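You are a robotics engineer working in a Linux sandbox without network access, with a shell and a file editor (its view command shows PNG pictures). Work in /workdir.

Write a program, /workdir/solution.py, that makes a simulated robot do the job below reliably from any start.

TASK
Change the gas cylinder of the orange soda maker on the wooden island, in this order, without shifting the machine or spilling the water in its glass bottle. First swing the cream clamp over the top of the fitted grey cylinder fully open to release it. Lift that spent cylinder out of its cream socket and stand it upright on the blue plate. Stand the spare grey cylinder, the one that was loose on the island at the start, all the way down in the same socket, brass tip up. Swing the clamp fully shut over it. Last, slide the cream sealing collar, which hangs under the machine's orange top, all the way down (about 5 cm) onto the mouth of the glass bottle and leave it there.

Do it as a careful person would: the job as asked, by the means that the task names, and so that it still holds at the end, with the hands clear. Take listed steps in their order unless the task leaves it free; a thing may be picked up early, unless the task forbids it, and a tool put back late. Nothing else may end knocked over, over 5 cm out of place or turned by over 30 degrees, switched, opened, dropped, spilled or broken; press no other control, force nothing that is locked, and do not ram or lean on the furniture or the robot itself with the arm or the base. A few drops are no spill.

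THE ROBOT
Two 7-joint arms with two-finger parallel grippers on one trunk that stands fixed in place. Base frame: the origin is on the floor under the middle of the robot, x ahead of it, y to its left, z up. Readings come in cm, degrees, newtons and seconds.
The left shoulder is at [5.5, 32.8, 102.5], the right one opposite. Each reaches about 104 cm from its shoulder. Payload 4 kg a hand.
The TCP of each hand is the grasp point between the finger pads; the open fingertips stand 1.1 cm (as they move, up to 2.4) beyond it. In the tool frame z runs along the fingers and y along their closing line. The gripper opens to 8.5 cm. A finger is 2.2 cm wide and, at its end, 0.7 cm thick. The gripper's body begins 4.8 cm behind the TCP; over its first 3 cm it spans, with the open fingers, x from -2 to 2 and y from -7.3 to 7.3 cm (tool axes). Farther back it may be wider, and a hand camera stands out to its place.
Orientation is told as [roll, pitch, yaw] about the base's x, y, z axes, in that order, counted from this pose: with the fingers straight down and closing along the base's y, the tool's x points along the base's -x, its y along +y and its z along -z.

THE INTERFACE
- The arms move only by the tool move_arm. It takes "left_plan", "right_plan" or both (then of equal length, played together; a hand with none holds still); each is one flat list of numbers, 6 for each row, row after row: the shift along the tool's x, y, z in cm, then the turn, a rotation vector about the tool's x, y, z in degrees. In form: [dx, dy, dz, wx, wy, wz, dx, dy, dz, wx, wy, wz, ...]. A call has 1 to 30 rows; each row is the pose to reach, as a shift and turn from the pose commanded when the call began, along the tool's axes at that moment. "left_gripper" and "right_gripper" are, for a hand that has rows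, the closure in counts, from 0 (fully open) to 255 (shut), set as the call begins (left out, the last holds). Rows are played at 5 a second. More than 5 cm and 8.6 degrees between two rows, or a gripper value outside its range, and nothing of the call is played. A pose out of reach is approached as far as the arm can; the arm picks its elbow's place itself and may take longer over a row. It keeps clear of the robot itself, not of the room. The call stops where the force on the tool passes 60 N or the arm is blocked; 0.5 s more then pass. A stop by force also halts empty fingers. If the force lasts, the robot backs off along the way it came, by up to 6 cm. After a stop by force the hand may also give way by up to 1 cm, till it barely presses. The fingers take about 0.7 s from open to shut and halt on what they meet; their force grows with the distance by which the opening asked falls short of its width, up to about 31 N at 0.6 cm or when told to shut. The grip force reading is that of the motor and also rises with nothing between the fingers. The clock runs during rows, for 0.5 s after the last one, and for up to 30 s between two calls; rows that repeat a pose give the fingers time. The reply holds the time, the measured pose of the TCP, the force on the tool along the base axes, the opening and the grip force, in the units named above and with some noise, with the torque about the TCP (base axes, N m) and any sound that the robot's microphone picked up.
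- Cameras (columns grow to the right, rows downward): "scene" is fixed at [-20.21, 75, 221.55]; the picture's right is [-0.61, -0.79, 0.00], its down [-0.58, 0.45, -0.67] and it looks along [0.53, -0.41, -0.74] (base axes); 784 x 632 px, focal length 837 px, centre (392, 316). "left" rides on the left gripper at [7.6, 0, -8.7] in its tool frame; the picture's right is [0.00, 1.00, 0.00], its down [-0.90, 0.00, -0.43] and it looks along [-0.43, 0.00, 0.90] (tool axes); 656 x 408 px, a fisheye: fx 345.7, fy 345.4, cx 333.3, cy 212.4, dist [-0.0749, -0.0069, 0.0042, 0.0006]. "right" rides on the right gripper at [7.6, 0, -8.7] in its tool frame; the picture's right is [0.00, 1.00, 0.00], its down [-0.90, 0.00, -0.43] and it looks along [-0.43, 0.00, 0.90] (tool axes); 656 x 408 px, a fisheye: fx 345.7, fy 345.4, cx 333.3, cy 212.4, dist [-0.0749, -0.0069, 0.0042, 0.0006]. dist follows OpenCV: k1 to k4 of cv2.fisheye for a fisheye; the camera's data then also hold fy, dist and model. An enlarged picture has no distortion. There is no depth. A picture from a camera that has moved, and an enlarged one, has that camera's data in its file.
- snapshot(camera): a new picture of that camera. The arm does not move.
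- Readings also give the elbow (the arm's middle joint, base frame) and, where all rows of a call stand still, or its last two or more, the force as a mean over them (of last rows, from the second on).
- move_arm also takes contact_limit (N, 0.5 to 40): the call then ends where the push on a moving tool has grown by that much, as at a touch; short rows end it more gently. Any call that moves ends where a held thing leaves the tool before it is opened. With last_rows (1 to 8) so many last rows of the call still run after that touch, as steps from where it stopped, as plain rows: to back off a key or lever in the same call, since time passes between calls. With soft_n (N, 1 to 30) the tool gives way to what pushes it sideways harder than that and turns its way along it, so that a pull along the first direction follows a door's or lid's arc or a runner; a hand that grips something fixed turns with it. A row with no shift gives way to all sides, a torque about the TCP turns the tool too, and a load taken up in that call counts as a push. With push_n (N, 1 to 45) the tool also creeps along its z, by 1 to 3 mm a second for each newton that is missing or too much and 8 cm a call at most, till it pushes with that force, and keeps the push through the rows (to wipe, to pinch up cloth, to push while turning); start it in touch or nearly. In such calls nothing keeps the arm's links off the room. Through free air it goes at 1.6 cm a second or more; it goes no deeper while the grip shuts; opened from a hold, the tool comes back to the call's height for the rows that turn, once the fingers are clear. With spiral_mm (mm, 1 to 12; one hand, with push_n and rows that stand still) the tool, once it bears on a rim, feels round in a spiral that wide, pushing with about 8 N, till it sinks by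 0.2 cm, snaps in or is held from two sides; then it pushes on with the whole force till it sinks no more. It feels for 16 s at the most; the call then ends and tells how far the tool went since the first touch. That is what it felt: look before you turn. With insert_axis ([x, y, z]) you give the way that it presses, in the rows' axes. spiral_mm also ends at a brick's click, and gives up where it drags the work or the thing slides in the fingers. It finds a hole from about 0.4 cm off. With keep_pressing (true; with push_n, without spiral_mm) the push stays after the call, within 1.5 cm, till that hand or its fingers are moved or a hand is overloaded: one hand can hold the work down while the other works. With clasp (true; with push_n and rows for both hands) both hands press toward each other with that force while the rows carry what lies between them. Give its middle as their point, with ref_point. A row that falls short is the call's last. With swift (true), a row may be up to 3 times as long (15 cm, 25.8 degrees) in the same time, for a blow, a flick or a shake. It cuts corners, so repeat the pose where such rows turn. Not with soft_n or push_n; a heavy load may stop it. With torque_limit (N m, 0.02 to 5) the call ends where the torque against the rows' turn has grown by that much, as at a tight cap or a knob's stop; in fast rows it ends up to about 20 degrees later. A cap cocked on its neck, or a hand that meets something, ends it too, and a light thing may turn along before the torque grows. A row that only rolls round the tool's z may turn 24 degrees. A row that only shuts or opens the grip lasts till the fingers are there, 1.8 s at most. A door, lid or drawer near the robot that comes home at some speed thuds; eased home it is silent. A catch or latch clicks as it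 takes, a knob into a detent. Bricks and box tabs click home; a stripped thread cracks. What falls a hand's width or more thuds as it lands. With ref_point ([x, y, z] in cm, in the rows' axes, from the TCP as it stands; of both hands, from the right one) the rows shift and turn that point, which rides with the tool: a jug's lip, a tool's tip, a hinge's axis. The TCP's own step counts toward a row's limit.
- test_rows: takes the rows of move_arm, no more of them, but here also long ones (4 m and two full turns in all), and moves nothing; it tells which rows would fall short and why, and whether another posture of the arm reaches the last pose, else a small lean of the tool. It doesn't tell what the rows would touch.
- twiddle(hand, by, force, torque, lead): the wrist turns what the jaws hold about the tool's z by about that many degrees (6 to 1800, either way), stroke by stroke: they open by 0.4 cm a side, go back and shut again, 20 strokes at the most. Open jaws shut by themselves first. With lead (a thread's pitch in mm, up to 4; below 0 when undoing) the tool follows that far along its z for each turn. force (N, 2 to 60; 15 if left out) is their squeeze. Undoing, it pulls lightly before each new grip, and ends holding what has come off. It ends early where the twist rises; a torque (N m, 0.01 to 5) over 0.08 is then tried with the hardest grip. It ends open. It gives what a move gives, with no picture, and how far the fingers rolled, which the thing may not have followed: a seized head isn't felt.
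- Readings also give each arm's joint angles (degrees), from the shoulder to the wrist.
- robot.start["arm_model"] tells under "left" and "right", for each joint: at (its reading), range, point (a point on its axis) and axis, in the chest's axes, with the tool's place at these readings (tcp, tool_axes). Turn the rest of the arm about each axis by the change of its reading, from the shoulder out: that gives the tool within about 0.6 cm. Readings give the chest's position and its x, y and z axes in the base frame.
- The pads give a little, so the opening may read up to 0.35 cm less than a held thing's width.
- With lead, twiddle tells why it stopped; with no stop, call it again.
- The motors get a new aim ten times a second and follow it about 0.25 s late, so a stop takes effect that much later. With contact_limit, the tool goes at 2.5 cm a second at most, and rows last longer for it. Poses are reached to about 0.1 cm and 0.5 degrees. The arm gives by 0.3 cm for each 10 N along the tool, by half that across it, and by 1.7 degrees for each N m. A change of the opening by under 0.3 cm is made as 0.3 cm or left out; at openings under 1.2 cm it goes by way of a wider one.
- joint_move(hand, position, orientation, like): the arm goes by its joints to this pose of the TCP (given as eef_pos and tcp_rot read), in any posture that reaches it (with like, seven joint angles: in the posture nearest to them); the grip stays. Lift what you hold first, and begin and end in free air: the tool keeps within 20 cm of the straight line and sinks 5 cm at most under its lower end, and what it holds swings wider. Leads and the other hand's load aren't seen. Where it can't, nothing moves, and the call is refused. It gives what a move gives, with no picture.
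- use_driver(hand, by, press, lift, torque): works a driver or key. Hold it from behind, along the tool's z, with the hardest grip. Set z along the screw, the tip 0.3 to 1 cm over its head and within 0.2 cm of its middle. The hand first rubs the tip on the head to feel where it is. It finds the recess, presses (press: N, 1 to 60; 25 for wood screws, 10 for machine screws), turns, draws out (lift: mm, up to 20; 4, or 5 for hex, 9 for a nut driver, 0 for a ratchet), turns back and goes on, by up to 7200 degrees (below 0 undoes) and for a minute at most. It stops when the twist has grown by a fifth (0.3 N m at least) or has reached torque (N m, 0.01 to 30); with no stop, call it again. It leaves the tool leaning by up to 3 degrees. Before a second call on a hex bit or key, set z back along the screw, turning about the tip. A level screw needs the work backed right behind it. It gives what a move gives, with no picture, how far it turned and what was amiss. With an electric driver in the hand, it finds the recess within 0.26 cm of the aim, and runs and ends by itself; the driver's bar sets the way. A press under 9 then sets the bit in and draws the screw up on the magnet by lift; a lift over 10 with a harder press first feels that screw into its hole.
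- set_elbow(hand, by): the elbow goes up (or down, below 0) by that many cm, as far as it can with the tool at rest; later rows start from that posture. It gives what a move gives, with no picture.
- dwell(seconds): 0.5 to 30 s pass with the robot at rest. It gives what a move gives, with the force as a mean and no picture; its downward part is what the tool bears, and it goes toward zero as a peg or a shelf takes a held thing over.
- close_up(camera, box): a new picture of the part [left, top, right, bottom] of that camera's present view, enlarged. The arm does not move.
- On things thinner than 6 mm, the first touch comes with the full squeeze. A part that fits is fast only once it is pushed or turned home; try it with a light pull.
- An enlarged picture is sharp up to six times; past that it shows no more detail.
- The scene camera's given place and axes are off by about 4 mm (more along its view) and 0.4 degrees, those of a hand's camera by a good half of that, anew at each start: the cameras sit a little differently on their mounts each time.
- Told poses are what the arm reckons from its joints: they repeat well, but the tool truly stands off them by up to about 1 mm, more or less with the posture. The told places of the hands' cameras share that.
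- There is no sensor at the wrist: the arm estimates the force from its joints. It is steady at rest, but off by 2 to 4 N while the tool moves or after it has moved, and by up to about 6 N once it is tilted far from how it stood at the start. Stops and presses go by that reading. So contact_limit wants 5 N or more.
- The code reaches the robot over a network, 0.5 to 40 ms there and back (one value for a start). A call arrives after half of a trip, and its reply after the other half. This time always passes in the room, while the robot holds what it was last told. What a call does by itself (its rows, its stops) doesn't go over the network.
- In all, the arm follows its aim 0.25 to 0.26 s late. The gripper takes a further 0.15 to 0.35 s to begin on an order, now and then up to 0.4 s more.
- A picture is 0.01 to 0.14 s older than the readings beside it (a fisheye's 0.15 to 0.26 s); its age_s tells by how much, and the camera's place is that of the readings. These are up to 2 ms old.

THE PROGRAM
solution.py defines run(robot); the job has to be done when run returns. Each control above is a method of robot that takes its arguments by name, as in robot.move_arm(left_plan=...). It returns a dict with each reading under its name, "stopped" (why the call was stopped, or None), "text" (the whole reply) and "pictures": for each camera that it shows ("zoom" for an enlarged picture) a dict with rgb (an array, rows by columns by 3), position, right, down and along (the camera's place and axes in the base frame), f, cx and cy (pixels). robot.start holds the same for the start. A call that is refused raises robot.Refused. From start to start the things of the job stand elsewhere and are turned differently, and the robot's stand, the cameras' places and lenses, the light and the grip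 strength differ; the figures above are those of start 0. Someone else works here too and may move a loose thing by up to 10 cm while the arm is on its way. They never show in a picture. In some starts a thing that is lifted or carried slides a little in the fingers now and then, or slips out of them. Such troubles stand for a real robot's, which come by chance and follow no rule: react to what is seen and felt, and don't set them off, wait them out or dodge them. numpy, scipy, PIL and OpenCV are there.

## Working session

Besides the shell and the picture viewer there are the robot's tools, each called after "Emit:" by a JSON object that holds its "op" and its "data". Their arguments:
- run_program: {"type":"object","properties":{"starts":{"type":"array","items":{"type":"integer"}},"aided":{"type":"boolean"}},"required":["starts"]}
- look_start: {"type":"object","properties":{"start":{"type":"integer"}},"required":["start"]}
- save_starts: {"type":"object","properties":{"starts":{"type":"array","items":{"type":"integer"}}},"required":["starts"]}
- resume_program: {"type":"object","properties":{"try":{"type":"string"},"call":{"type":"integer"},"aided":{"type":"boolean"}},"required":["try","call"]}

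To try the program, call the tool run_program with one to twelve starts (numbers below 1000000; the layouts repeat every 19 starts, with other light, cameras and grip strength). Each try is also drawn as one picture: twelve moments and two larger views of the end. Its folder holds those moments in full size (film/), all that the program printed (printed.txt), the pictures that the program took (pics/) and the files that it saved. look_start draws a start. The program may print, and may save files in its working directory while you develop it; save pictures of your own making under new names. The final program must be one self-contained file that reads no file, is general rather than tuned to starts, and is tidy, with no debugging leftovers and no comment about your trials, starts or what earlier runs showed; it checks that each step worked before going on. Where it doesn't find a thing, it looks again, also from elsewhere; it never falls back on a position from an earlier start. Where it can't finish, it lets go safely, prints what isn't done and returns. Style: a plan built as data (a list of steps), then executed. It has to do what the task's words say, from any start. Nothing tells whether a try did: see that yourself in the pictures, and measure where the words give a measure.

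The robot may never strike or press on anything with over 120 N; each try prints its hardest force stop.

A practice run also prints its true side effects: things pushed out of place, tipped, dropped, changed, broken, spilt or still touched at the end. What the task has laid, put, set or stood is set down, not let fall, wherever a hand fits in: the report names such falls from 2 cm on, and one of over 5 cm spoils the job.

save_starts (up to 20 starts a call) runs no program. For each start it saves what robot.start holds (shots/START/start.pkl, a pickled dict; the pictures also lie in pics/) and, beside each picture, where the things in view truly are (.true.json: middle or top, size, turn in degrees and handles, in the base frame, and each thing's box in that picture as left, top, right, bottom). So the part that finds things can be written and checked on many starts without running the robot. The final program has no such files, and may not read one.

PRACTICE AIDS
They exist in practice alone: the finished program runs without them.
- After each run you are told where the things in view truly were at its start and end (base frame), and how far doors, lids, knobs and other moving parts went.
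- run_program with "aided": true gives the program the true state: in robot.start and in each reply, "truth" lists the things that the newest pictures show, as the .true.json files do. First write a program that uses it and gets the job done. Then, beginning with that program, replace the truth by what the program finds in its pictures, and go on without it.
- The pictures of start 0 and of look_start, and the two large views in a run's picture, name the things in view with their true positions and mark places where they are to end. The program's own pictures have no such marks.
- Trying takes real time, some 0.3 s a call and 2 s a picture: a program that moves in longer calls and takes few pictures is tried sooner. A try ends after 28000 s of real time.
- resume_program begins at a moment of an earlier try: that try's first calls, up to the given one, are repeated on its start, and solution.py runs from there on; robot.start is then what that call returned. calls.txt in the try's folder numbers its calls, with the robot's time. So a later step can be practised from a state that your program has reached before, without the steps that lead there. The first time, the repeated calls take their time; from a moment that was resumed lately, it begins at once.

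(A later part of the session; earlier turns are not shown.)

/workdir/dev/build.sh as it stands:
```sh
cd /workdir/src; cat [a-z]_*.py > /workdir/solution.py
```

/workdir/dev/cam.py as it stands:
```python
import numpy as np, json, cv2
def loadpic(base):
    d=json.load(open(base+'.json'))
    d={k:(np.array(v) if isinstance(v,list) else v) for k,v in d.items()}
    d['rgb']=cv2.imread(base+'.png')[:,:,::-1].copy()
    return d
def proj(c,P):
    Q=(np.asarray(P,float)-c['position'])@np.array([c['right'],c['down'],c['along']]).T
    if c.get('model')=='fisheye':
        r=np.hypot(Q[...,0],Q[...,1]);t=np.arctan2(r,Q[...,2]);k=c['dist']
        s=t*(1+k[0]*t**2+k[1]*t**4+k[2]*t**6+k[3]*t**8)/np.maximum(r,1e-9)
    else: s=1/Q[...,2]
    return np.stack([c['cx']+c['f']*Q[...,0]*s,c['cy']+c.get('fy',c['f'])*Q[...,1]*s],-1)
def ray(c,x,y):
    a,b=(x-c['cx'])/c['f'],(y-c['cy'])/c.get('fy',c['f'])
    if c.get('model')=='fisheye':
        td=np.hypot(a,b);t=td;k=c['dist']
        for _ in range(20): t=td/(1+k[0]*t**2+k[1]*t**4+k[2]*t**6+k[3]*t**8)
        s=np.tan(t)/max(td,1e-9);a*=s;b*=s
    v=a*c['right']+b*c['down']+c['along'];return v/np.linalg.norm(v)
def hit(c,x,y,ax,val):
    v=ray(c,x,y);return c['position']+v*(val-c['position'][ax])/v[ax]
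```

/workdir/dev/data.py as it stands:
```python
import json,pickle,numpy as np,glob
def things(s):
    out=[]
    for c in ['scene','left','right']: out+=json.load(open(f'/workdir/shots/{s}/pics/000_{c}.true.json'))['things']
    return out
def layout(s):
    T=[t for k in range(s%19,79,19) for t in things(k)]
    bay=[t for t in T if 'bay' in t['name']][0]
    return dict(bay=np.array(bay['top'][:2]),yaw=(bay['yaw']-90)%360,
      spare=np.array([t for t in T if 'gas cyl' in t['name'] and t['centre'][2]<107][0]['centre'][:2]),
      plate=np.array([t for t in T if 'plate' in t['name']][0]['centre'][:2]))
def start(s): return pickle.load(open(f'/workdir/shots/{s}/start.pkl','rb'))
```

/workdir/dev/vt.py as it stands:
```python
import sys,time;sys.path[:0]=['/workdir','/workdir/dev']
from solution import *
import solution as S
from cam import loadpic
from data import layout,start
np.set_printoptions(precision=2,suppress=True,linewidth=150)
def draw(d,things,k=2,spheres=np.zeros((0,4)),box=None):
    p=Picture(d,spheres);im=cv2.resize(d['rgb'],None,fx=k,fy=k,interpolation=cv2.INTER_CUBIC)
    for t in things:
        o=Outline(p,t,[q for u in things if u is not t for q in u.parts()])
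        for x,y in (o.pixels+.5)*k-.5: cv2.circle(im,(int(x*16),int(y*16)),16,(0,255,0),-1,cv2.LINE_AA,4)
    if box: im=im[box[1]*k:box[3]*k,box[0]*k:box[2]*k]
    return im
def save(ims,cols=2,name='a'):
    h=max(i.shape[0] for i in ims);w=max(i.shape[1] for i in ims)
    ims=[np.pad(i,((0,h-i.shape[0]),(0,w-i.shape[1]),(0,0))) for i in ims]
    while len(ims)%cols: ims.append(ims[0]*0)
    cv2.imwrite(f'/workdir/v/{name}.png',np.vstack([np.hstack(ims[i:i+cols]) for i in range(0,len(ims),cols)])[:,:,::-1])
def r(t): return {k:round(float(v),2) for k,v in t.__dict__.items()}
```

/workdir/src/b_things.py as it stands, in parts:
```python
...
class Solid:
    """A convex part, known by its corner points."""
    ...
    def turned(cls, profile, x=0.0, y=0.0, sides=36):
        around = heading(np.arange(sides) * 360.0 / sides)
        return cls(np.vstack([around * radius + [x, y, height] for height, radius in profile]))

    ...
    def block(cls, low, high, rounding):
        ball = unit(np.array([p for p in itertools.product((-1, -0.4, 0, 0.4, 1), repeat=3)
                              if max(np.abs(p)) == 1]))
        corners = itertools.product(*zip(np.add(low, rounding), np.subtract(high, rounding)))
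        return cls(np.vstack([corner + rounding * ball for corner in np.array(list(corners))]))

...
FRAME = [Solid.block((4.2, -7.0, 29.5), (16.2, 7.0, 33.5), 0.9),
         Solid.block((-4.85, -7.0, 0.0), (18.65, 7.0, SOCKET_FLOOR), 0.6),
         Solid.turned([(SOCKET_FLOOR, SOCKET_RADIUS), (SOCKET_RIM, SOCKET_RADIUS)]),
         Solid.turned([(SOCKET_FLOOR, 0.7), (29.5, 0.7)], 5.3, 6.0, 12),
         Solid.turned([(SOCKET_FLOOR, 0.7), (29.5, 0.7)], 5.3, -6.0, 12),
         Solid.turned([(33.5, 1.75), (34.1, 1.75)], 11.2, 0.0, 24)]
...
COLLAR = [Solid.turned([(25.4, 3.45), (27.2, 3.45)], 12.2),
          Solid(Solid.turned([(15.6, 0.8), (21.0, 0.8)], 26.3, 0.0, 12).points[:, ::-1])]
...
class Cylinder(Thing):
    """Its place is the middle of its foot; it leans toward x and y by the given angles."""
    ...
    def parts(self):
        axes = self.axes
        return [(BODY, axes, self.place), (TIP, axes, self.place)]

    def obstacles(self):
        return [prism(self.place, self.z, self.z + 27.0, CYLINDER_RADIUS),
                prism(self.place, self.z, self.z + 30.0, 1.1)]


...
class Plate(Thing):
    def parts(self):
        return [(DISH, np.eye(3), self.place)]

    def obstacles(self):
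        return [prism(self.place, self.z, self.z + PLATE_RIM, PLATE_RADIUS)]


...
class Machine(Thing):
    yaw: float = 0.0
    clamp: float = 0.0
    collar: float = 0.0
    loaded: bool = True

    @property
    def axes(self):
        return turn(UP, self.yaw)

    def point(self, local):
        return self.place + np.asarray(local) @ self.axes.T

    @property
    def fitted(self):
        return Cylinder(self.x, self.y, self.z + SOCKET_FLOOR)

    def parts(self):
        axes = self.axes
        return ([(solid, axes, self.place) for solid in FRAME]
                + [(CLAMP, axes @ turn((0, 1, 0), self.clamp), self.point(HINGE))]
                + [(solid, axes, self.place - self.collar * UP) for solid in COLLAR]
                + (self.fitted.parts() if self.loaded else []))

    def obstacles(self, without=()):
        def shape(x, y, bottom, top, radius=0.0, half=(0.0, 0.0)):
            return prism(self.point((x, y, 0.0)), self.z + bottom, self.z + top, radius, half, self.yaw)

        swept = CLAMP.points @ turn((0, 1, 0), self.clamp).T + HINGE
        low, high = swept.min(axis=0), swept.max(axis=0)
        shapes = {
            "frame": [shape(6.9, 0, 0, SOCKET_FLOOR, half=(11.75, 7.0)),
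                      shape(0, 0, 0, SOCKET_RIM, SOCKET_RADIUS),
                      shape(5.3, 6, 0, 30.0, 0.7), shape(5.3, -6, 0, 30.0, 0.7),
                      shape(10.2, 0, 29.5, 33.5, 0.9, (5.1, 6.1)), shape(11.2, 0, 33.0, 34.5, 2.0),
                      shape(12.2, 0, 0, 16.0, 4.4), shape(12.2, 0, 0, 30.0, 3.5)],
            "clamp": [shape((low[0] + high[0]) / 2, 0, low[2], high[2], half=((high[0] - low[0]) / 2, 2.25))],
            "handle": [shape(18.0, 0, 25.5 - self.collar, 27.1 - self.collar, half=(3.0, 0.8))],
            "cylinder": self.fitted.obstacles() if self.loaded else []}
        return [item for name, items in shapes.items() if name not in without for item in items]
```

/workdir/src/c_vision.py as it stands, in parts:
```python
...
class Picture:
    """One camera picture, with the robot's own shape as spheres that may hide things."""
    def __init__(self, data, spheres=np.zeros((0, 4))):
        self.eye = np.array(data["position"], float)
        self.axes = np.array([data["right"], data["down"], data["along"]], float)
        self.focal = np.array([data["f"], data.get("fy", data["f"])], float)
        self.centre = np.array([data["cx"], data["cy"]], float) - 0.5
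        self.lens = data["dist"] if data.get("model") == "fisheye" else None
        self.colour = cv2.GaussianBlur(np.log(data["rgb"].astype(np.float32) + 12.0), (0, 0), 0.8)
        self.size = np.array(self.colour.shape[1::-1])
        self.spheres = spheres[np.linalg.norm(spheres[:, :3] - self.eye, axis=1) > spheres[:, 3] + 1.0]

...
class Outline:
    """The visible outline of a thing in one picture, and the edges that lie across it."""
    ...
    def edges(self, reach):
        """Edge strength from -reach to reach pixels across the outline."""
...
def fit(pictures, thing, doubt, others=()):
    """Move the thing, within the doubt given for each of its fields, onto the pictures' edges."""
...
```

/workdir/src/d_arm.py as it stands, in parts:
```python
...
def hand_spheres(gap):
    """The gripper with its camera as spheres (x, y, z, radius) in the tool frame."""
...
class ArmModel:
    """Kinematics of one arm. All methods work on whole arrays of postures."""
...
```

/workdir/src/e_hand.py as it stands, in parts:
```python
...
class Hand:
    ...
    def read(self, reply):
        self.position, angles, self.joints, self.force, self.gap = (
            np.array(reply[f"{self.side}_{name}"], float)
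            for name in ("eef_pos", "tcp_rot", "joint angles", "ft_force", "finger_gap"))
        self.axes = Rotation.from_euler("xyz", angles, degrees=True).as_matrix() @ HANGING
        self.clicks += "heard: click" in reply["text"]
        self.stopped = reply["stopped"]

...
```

View /workdir/v/a.png

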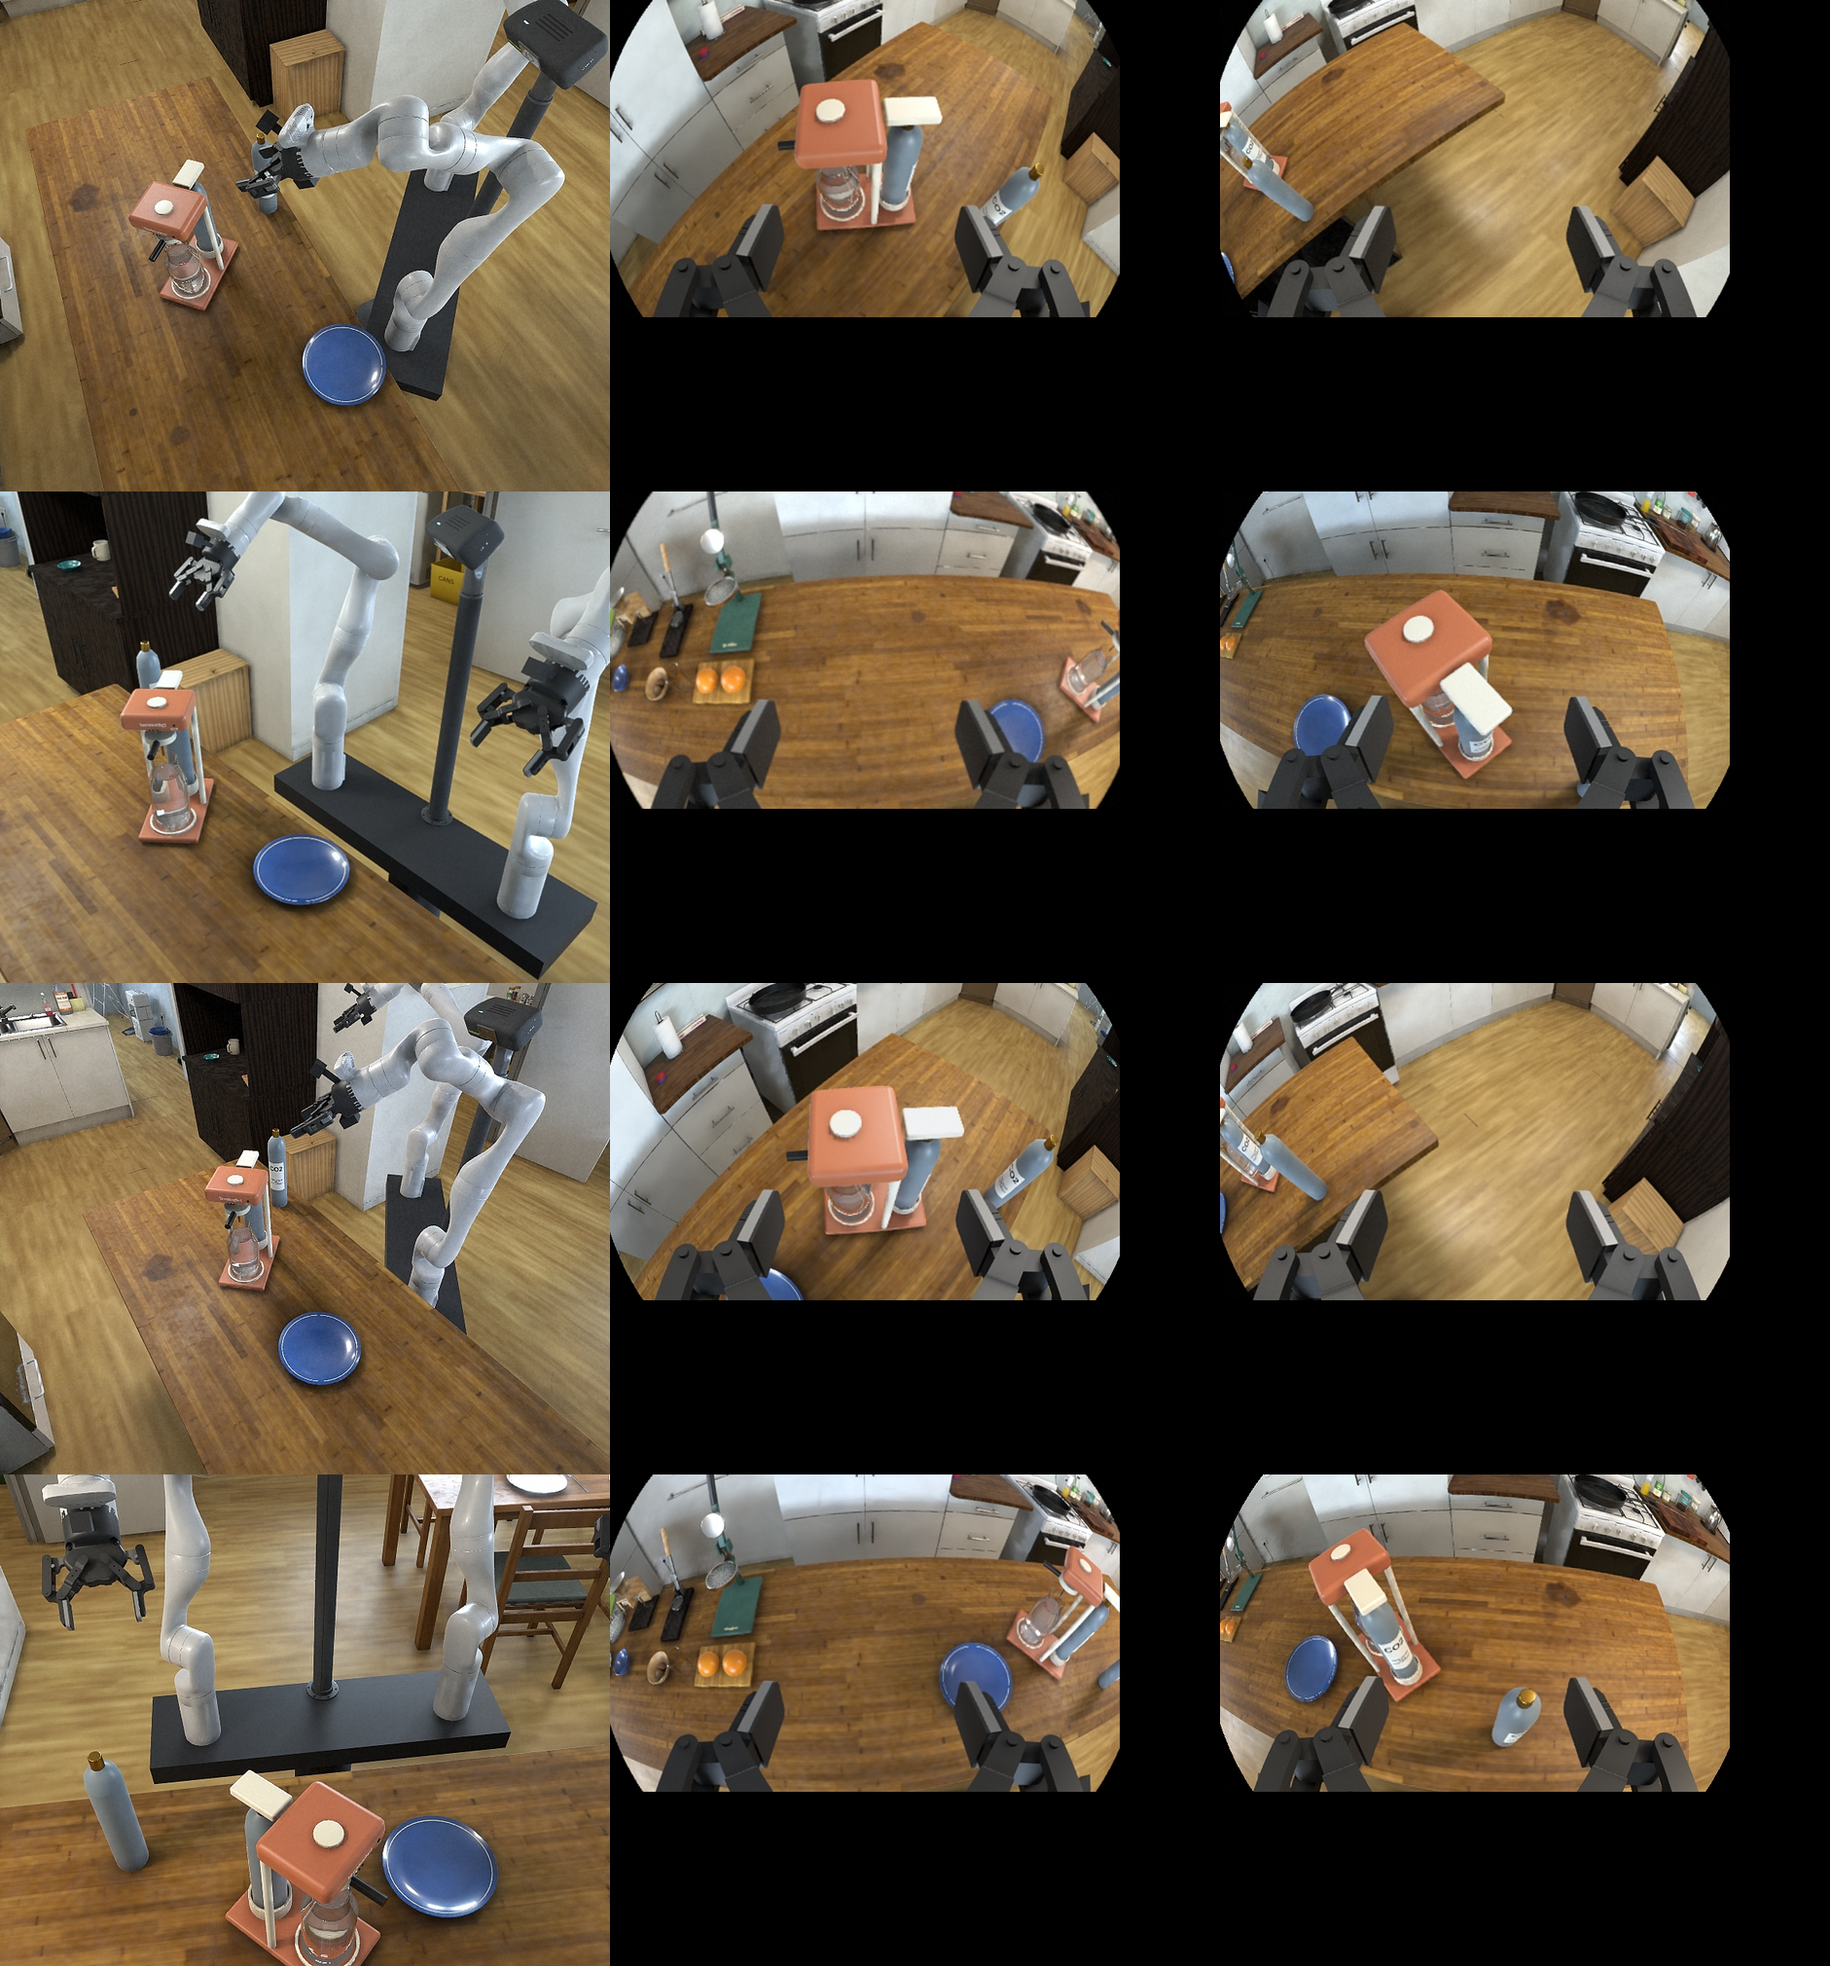

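```bash
cd /workdir; python3 - <<'E'
s=open('src/b_things.py').read()
s=s.replace('''    collar: float = 0.0
    loaded: bool = True
''','''    collar: float = 0.0
''').replace('''for solid in COLLAR]
                + (self.fitted.parts() if self.loaded else []))''','for solid in COLLAR])')
s=s.replace('''half=(3.0, 0.8))],
            "cylinder": self.fitted.obstacles() if self.loaded else []}''','half=(3.0, 0.8))]}')
open('src/b_things.py','w').write(s)
E
sh dev/build.sh; cd dev; cat >> vt.py <<'E'
import glob
def truth(s):
    L=layout(s);return Machine(*L['bay'],91.,L['yaw']),Cylinder(*L['spare'],91.),Plate(*L['plate'],91.)
_M={}
def models(s=0):
    if not _M:
        st=start(0);_M.update({k:ArmModel(st,k) for k in('left','right')})
    return _M
def own(d,gap=8.5):
    """spheres of the hand that carries camera d"""
    C=np.array([d['right'],d['down'],d['along']]).T
    T=np.array([[0,1,0],[-.902,0,-.431],[-.431,0,.902]]).T
    R=C@T.T;p=d['position']-R@[7.6,0,-8.7];h=hand_spheres(gap)
    return np.c_[p+h[:,:3]@R.T,h[:,3]]
E
cat > t.py <<'E'
from vt import *
from data import things
print([t for s in range(19) for t in things(s) if t['name'] in('soda maker','soda carafe','soda maker gas button')][:3])
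ims=[]
for s,c,box in[(102,'left',(200,110,490,340)),(101,'right',(150,110,440,390)),(103,'right',(60,50,350,310))]:
    d=loadpic(sorted(glob.glob(f'../runs/012_start{s}/pics/*_{c}.png'))[-1][:-4]);m,sp,pl=truth(s)
    f=fit([Picture(d,own(d))],m,dict(x=.5,y=.5,z=.3,yaw=1),[m.fitted]);print(r(f.thing),r(m),f.support)
    ims.append(draw(d,[f.thing,f.thing.fitted,pl],3,own(d),box))
d=loadpic('../runs/007_start0/pics/127_left' if 0 else sorted(glob.glob('../runs/007_start0/pics/*_left.png'))[2][:-4]);m,sp,pl=truth(0)
f=fit([Picture(d,own(d,0))],m,dict(x=.5,y=.5,z=.3,yaw=1),[m.fitted]);print(r(f.thing),f.support)
ims.append(draw(d,[f.thing,f.thing.fitted],2,own(d,0),(0,0,435,408)))
save(ims,2)
E
python3 t.py
```

```text
[{'name': 'soda maker', 'centre': [71.4, 26.6, 107.7], 'size': [14.0, 23.5, 33.5], 'yaw': -180.0, 'tilt': 0, 'foot_top_z': [91.0, 124.5], 'box': [177, 241, 295, 407]}, {'name': 'soda maker gas button', 'centre': [71.4, 30.8, 124.8], 'handles': [[71.4, 30.8, 125.1]], 'moves': 'slides', 'axis': [0.0, 0.0, -1.0], 'now': -0.0, 'shut_open': [0.0, 0.3], 'box': [209, 253, 231, 267]}, {'name': 'soda carafe', 'centre': [71.4, 31.8, 101.9], 'size': [8.8, 8.5, 18.2], 'yaw': -135.0, 'tilt': 0, 'foot_top_z': [92.8, 111.0], 'box': [218, 310, 270, 393]}]
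{'x': 60.58, 'y': 30.12, 'z': 90.88, 'yaw': 90.28, 'clamp': 0.0, 'collar': 0.0} {'x': 60.8, 'y': 30.2, 'z': 91.0, 'yaw': 90.0, 'clamp': 0.0, 'collar': 0.0} 0.8054607508532423
{'x': 52.01, 'y': -38.78, 'z': 90.75, 'yaw': 44.75, 'clamp': 0.0, 'collar': 0.0} {'x': 52.2, 'y': -38.6, 'z': 91.0, 'yaw': 45.0, 'clamp': 0.0, 'collar': 0.0} 0.8566978193146417
{'x': 64.42, 'y': -20.57, 'z': 90.92, 'yaw': 44.89, 'clamp': 0.0, 'collar': 0.0} {'x': 64.4, 'y': -20.6, 'z': 91.0, 'yaw': 45.0, 'clamp': 0.0, 'collar': 0.0} 0.9191616766467066
{'x': 83.38, 'y': 28.85, 'z': 90.83, 'yaw': 89.56, 'clamp': 0.0, 'collar': 0.0} 0.5909090909090909
```

View /workdir/v/a.png

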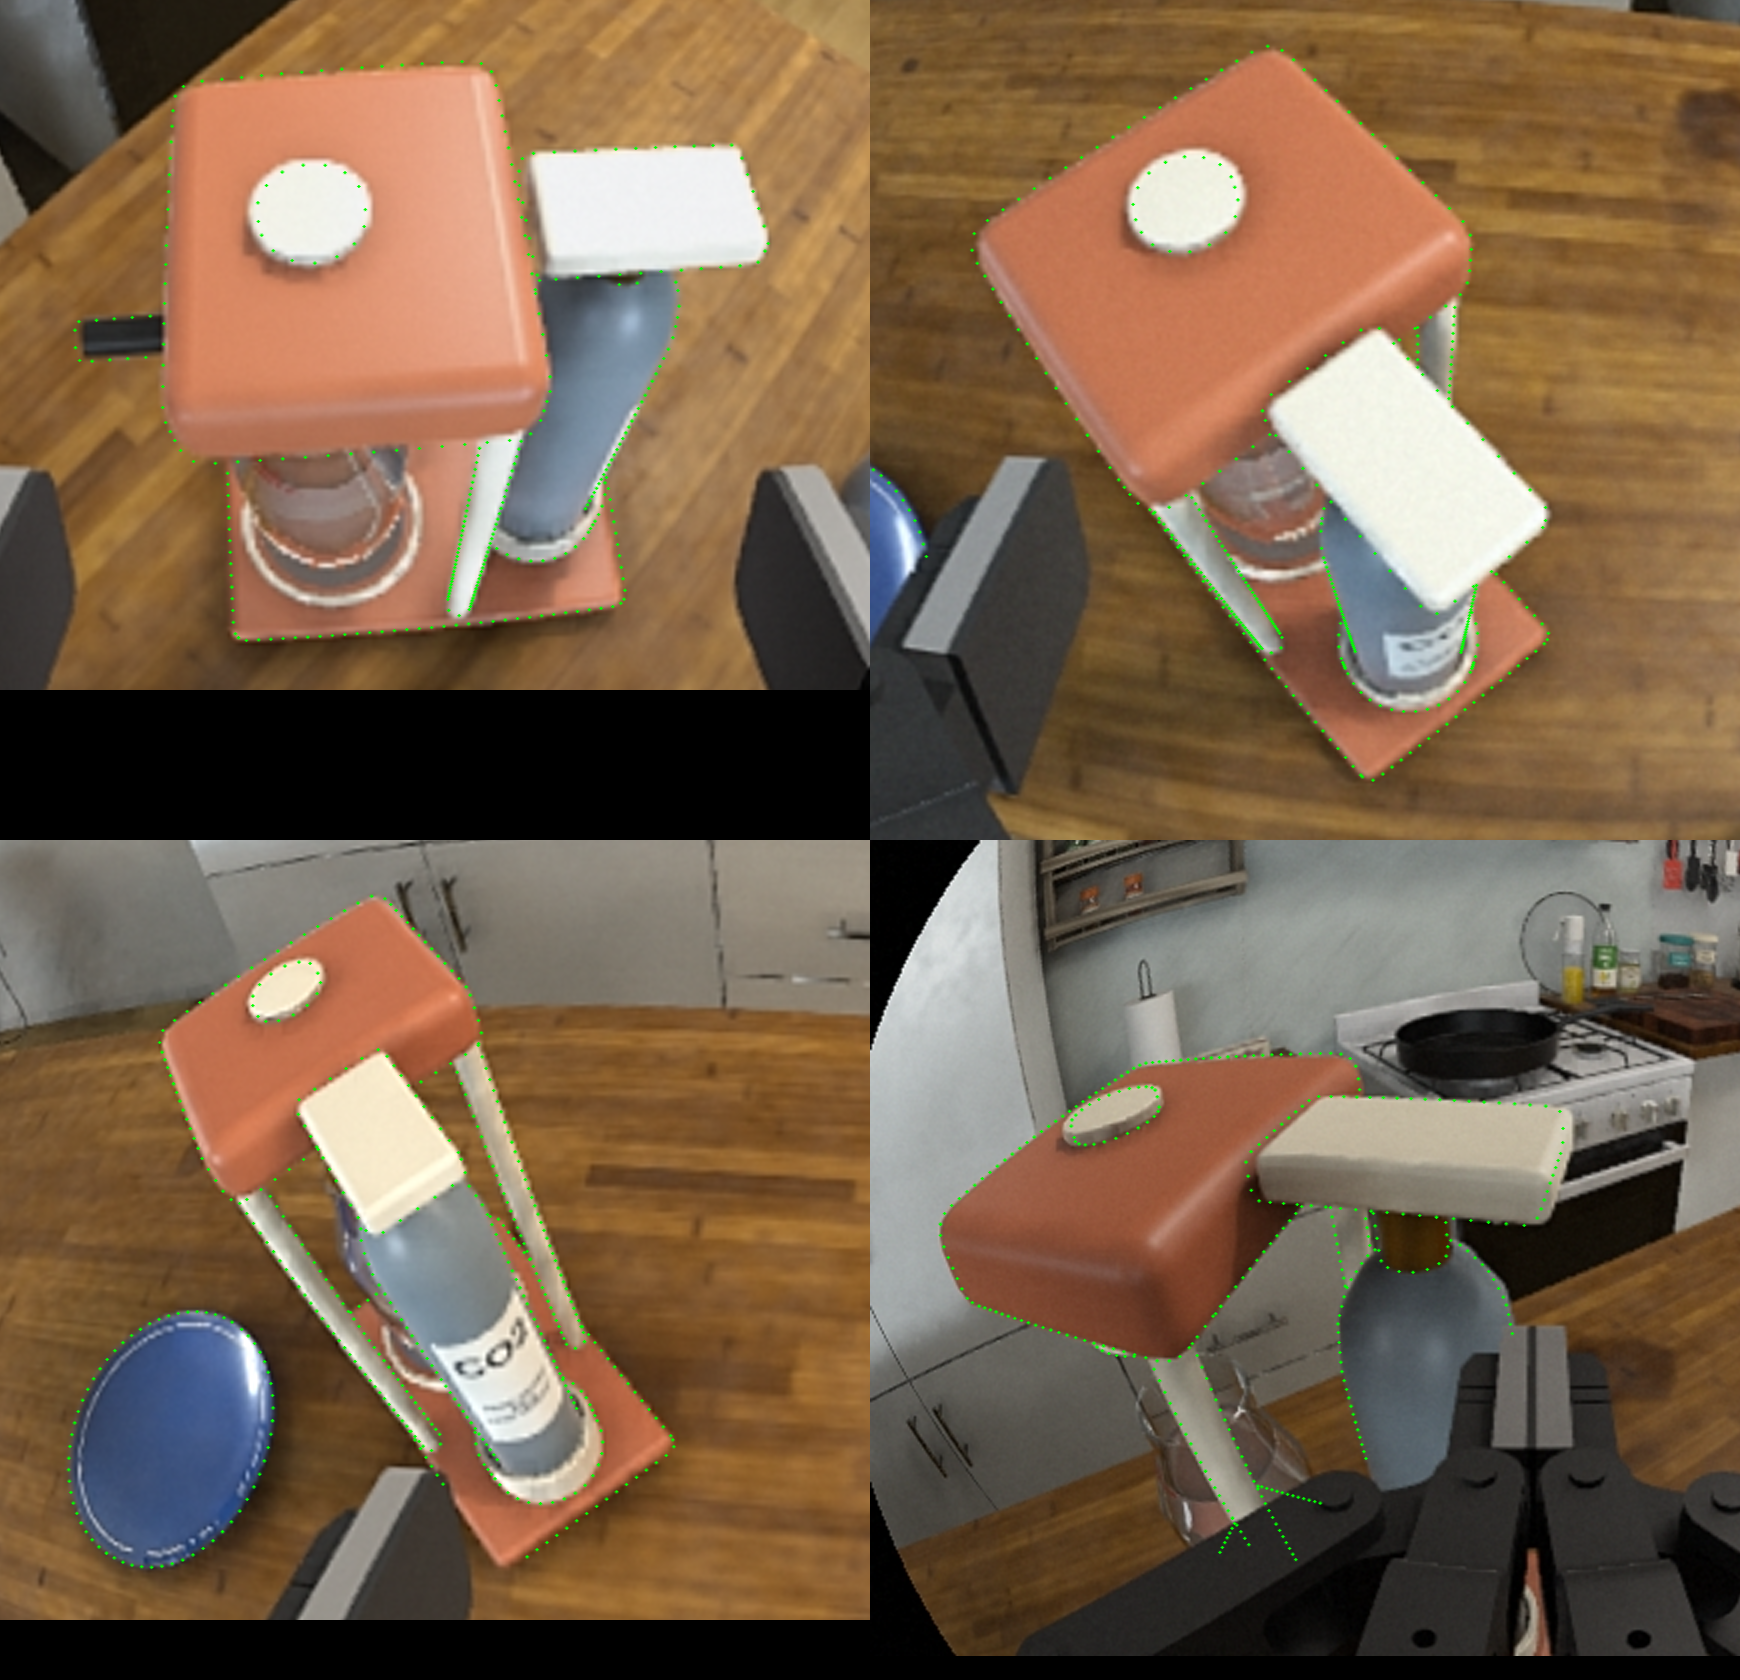

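```bash
cd /workdir; sed -i 's|self.spheres = spheres\[np.linalg.norm(spheres\[:, :3\] - self.eye, axis=1) > spheres\[:, 3\] + 1.0\]|self.spheres = spheres[np.linalg.norm(spheres[:, :3] - self.eye, axis=1) > spheres[:, 3] + 1.0] + [0, 0, 0, 0.55]|' src/c_vision.py; sh dev/build.sh; ls runs/007_start0/pics/*.png | xargs -n1 basename | tr '\n' ' '; cd dev; cat > tune.py <<'E'
from vt import *
P=dict(t0=4.2,t1=16.2,tv=6.8,tz0=29.7,tr=0.9,b0=-4.75,b1=18.75,bv=7.,br=.6,sr=3.85,sz=4.8,pu=5.3,pv=6.,pr=.7,bur=1.9,buz=34.1,c0=-8.2,c1=0.,cv=2.25,ct=1.6,cr=.3,kr=3.35,kz0=25.4,kz1=27.2,h1=20.85,hr=.75,hz=26.3)
def build(p):
    S.FRAME[:]=[Solid.block((p['t0'],-p['tv'],p['tz0']),(p['t1'],p['tv'],33.5),p['tr']),Solid.block((p['b0'],-p['bv'],0),(p['b1'],p['bv'],1.8),p['br']),
      Solid.turned([(1.8,p['sr']),(p['sz'],p['sr'])]),Solid.turned([(1.8,p['pr']),(p['tz0'],p['pr'])],p['pu'],p['pv'],12),Solid.turned([(1.8,p['pr']),(p['tz0'],p['pr'])],p['pu'],-p['pv'],12),
      Solid.turned([(33.5,p['bur']),(p['buz'],p['bur'])],11.2,0,24)]
    S.CLAMP=Solid.block((p['c0'],-p['cv'],-p['ct']),(p['c1'],p['cv'],0),p['cr'])
    S.COLLAR[:]=[Solid.turned([(p['kz0'],p['kr']),(p['kz1'],p['kr'])],12.2),Solid(Solid.turned([(15.6,p['hr']),(p['h1'],p['hr'])],p['hz'],0,12).points[:,::-1])]
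build(P)
D=[]
for s,c in[(100,'left'),(102,'left'),(101,'right'),(103,'right'),(103,'left')]:
    d=loadpic(sorted(glob.glob(f'../runs/012_start{s}/pics/*_{c}.png'))[-1][:-4]);m=truth(s)[0];D.append([Picture(d,own(d)),m,True])
F=sorted(glob.glob('../runs/007_start0/pics/*_left.png'));m=truth(0)[0]
for n,gap,kw,ld in[(4,8.5,{},1),(6,0,{},1),(34,0,dict(clamp=100),1),(36,8.5,dict(clamp=100),1),(39,8.5,dict(clamp=100),1),(64,8.5,dict(clamp=100),0),(-1,0,dict(collar=5.3),0),(-7,0,{},0),(-8,0,{},0)]:
    f=F[n] if n<0 else [x for x in F if int(x[-12:-9])>=n][0];d=loadpic(f[:-4]);D.append([Picture(d,own(d,gap)),replace(m,**kw),ld])
def score():
    t=0
    for p,m,ld in D:
        o=Outline(p,m,m.fitted.parts() if ld else []);e=o.edges(3)
        w=e[:,3]/(e.max(axis=1)+.05);t+=np.array([ (w[o.part==k]**2).mean()*min(1,(o.part==k).sum()/15) if (o.part==k).any() else 0 for k in range(9)])@[3,2,1,1,1,1,2,1,1]
    return t
for it in range(4):
    for x in D:
        f=fit([x[0]],x[1],dict(x=.2,y=.2,z=.2,yaw=.4),[x[1].fitted] if x[2] else []);x[1]=f.thing
        if it in(0,3):print(r(f.thing),round(f.support,2))
    best=score()
    for k in P:
        for dlt in([.15,-.15] if it<2 else [.06,-.06]):
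            while True:
                Q={**P,k:P[k]+dlt}
                if Q['br']>.85 or min(Q['br'],Q['cr'],Q['tr'])<.05 or Q['cr']>.7: break
                build(Q);v=score()
                if v>best+.02: best=v;P=Q
                else: break
        build(P)
    print(round(best,1),{k:round(v,2) for k,v in P.items()})
E
time python3 tune.py
```

```text
000_left.png 000_right.png 000_scene.png 004_left.png 006_left.png 008_left.png 014_left.png 019_left.png 023_left.png 025_left.png 027_left.png 029_left.png 032_left.png 034_left.png 036_left.png 039_left.png 041_left.png 044_left.png 048_left.png 052_left.png 054_left.png 056_left.png 059_left.png 061_left.png 064_left.png 066_left.png 070_left.png 073_left.png 075_left.png 077_left.png 080_left.png 086_left.png 091_left.png 095_left.png 098_left.png 100_left.png 102_left.png 104_left.png 107_left.png 109_left.png 116_left.png 118_left.png 121_left.png 123_left.png 125_left.png 127_left.png {'x': 65.83, 'y': 32.04, 'z': 90.82, 'yaw': 89.89, 'clamp': 0.0, 'collar': 0.0} 0.81
{'x': 60.54, 'y': 30.13, 'z': 90.95, 'yaw': 90.22, 'clamp': 0.0, 'collar': 0.0} 0.89
{'x': 51.94, 'y': -38.8, 'z': 90.94, 'yaw': 44.62, 'clamp': 0.0, 'collar': 0.0} 0.86
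{'x': 64.33, 'y': -20.64, 'z': 91.04, 'yaw': 44.93, 'clamp': 0.0, 'collar': 0.0} 0.92
{'x': 64.11, 'y': -20.94, 'z': 90.92, 'yaw': 44.98, 'clamp': 0.0, 'collar': 0.0} 0.87
{'x': 83.0, 'y': 29.09, 'z': 90.85, 'yaw': 89.93, 'clamp': 0.0, 'collar': 0.0} 0.74
{'x': 83.1, 'y': 28.58, 'z': 90.92, 'yaw': 90.15, 'clamp': 0.0, 'collar': 0.0} 0.7
{'x': 83.14, 'y': 28.7, 'z': 90.98, 'yaw': 90.03, 'clamp': 100.0, 'collar': 0.0} 0.7
{'x': 83.14, 'y': 28.64, 'z': 90.79, 'yaw': 89.76, 'clamp': 100.0, 'collar': 0.0} 0.66
{'x': 83.1, 'y': 28.56, 'z': 90.87, 'yaw': 90.24, 'clamp': 100.0, 'collar': 0.0} 0.59
{'x': 83.16, 'y': 28.64, 'z': 91.04, 'yaw': 90.14, 'clamp': 100.0, 'collar': 0.0} 0.95
{'x': 83.07, 'y': 28.45, 'z': 90.97, 'yaw': 89.13, 'clamp': 0.0, 'collar': 5.3} 0.7
{'x': 83.08, 'y': 28.55, 'z': 91.02, 'yaw': 89.81, 'clamp': 0.0, 'collar': 0.0} 0.71
{'x': 83.18, 'y': 28.71, 'z': 90.9, 'yaw': 89.57, 'clamp': 0.0, 'collar': 0.0} 0.77
77.1 {'t0': 4.2, 't1': 16.2, 'tv': 6.8, 'tz0': 29.7, 'tr': 0.9, 'b0': -4.6, 'b1': 18.75, 'bv': 7.0, 'br': 0.75, 'sr': 3.85, 'sz': 4.8, 'pu': 5.3, 'pv': 6.0, 'pr': 0.7, 'bur': 1.9, 'buz': 34.1, 'c0': -8.05, 'c1': -0.3, 'cv': 2.25, 'ct': 1.45, 'cr': 0.3, 'kr': 3.2, 'kz0': 25.55, 'kz1': 27.2, 'h1': 20.7, 'hr': 0.75, 'hz': 26.45}
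79.3 {'t0': 4.2, 't1': 16.2, 'tv': 6.8, 'tz0': 29.7, 'tr': 0.9, 'b0': -4.6, 'b1': 18.75, 'bv': 7.0, 'br': 0.75, 'sr': 3.85, 'sz': 4.8, 'pu': 5.3, 'pv': 6.0, 'pr': 0.7, 'bur': 1.9, 'buz': 34.1, 'c0': -8.05, 'c1': -0.15, 'cv': 2.25, 'ct': 1.45, 'cr': 0.3, 'kr': 3.2, 'kz0': 25.55, 'kz1': 27.2, 'h1': 20.7, 'hr': 0.75, 'hz': 26.45}
81.0 {'t0': 4.2, 't1': 16.2, 'tv': 6.86, 'tz0': 29.7, 'tr': 0.96, 'b0': -4.6, 'b1': 18.75, 'bv': 6.94, 'br': 0.75, 'sr': 3.85, 'sz': 4.8, 'pu': 5.3, 'pv': 6.0, 'pr': 0.7, 'bur': 1.96, 'buz': 34.1, 'c0': -8.05, 'c1': -0.15, 'cv': 2.19, 'ct': 1.45, 'cr': 0.24, 'kr': 3.2, 'kz0': 25.55, 'kz1': 27.2, 'h1': 20.76, 'hr': 0.75, 'hz': 26.45}
{'x': 65.73, 'y': 32.03, 'z': 90.87, 'yaw': 89.76, 'clamp': 0.0, 'collar': 0.0} 0.87
{'x': 60.49, 'y': 30.13, 'z': 90.98, 'yaw': 90.23, 'clamp': 0.0, 'collar': 0.0} 0.92
{'x': 51.88, 'y': -38.83, 'z': 91.05, 'yaw': 44.58, 'clamp': 0.0, 'collar': 0.0} 0.92
{'x': 64.24, 'y': -20.71, 'z': 91.14, 'yaw': 44.84, 'clamp': 0.0, 'collar': 0.0} 0.95
{'x': 64.18, 'y': -21.12, 'z': 90.71, 'yaw': 45.05, 'clamp': 0.0, 'collar': 0.0} 0.88
{'x': 82.85, 'y': 28.96, 'z': 90.91, 'yaw': 89.58, 'clamp': 0.0, 'collar': 0.0} 0.82
{'x': 83.09, 'y': 28.57, 'z': 90.92, 'yaw': 90.05, 'clamp': 0.0, 'collar': 0.0} 0.84
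{'x': 83.03, 'y': 28.51, 'z': 91.07, 'yaw': 90.25, 'clamp': 100.0, 'collar': 0.0} 0.79
{'x': 83.13, 'y': 28.61, 'z': 90.8, 'yaw': 89.56, 'clamp': 100.0, 'collar': 0.0} 0.74
{'x': 83.08, 'y': 29.05, 'z': 90.89, 'yaw': 89.73, 'clamp': 100.0, 'collar': 0.0} 0.68
{'x': 83.15, 'y': 28.62, 'z': 91.13, 'yaw': 90.1, 'clamp': 100.0, 'collar': 0.0} 0.96
{'x': 83.02, 'y': 28.47, 'z': 90.98, 'yaw': 88.9, 'clamp': 0.0, 'collar': 5.3} 0.8
{'x': 83.02, 'y': 28.57, 'z': 91.03, 'yaw': 89.38, 'clamp': 0.0, 'collar': 0.0} 0.82
{'x': 83.14, 'y': 28.73, 'z': 90.91, 'yaw': 89.45, 'clamp': 0.0, 'collar': 0.0} 0.86
82.0 {'t0': 4.14, 't1': 16.2, 'tv': 6.86, 'tz0': 29.7, 'tr': 0.96, 'b0': -4.6, 'b1': 18.87, 'bv': 6.94, 'br': 0.75, 'sr': 3.85, 'sz': 4.8, 'pu': 5.3, 'pv': 6.0, 'pr': 0.7, 'bur': 1.96, 'buz': 34.1, 'c0': -7.99, 'c1': -0.21, 'cv': 2.19, 'ct': 1.45, 'cr': 0.24, 'kr': 3.2, 'kz0': 25.55, 'kz1': 27.2, 'h1': 20.76, 'hr': 0.75, 'hz': 26.51}
real	0m45.381s
user	0m50.364s
sys	0m0.440s
```

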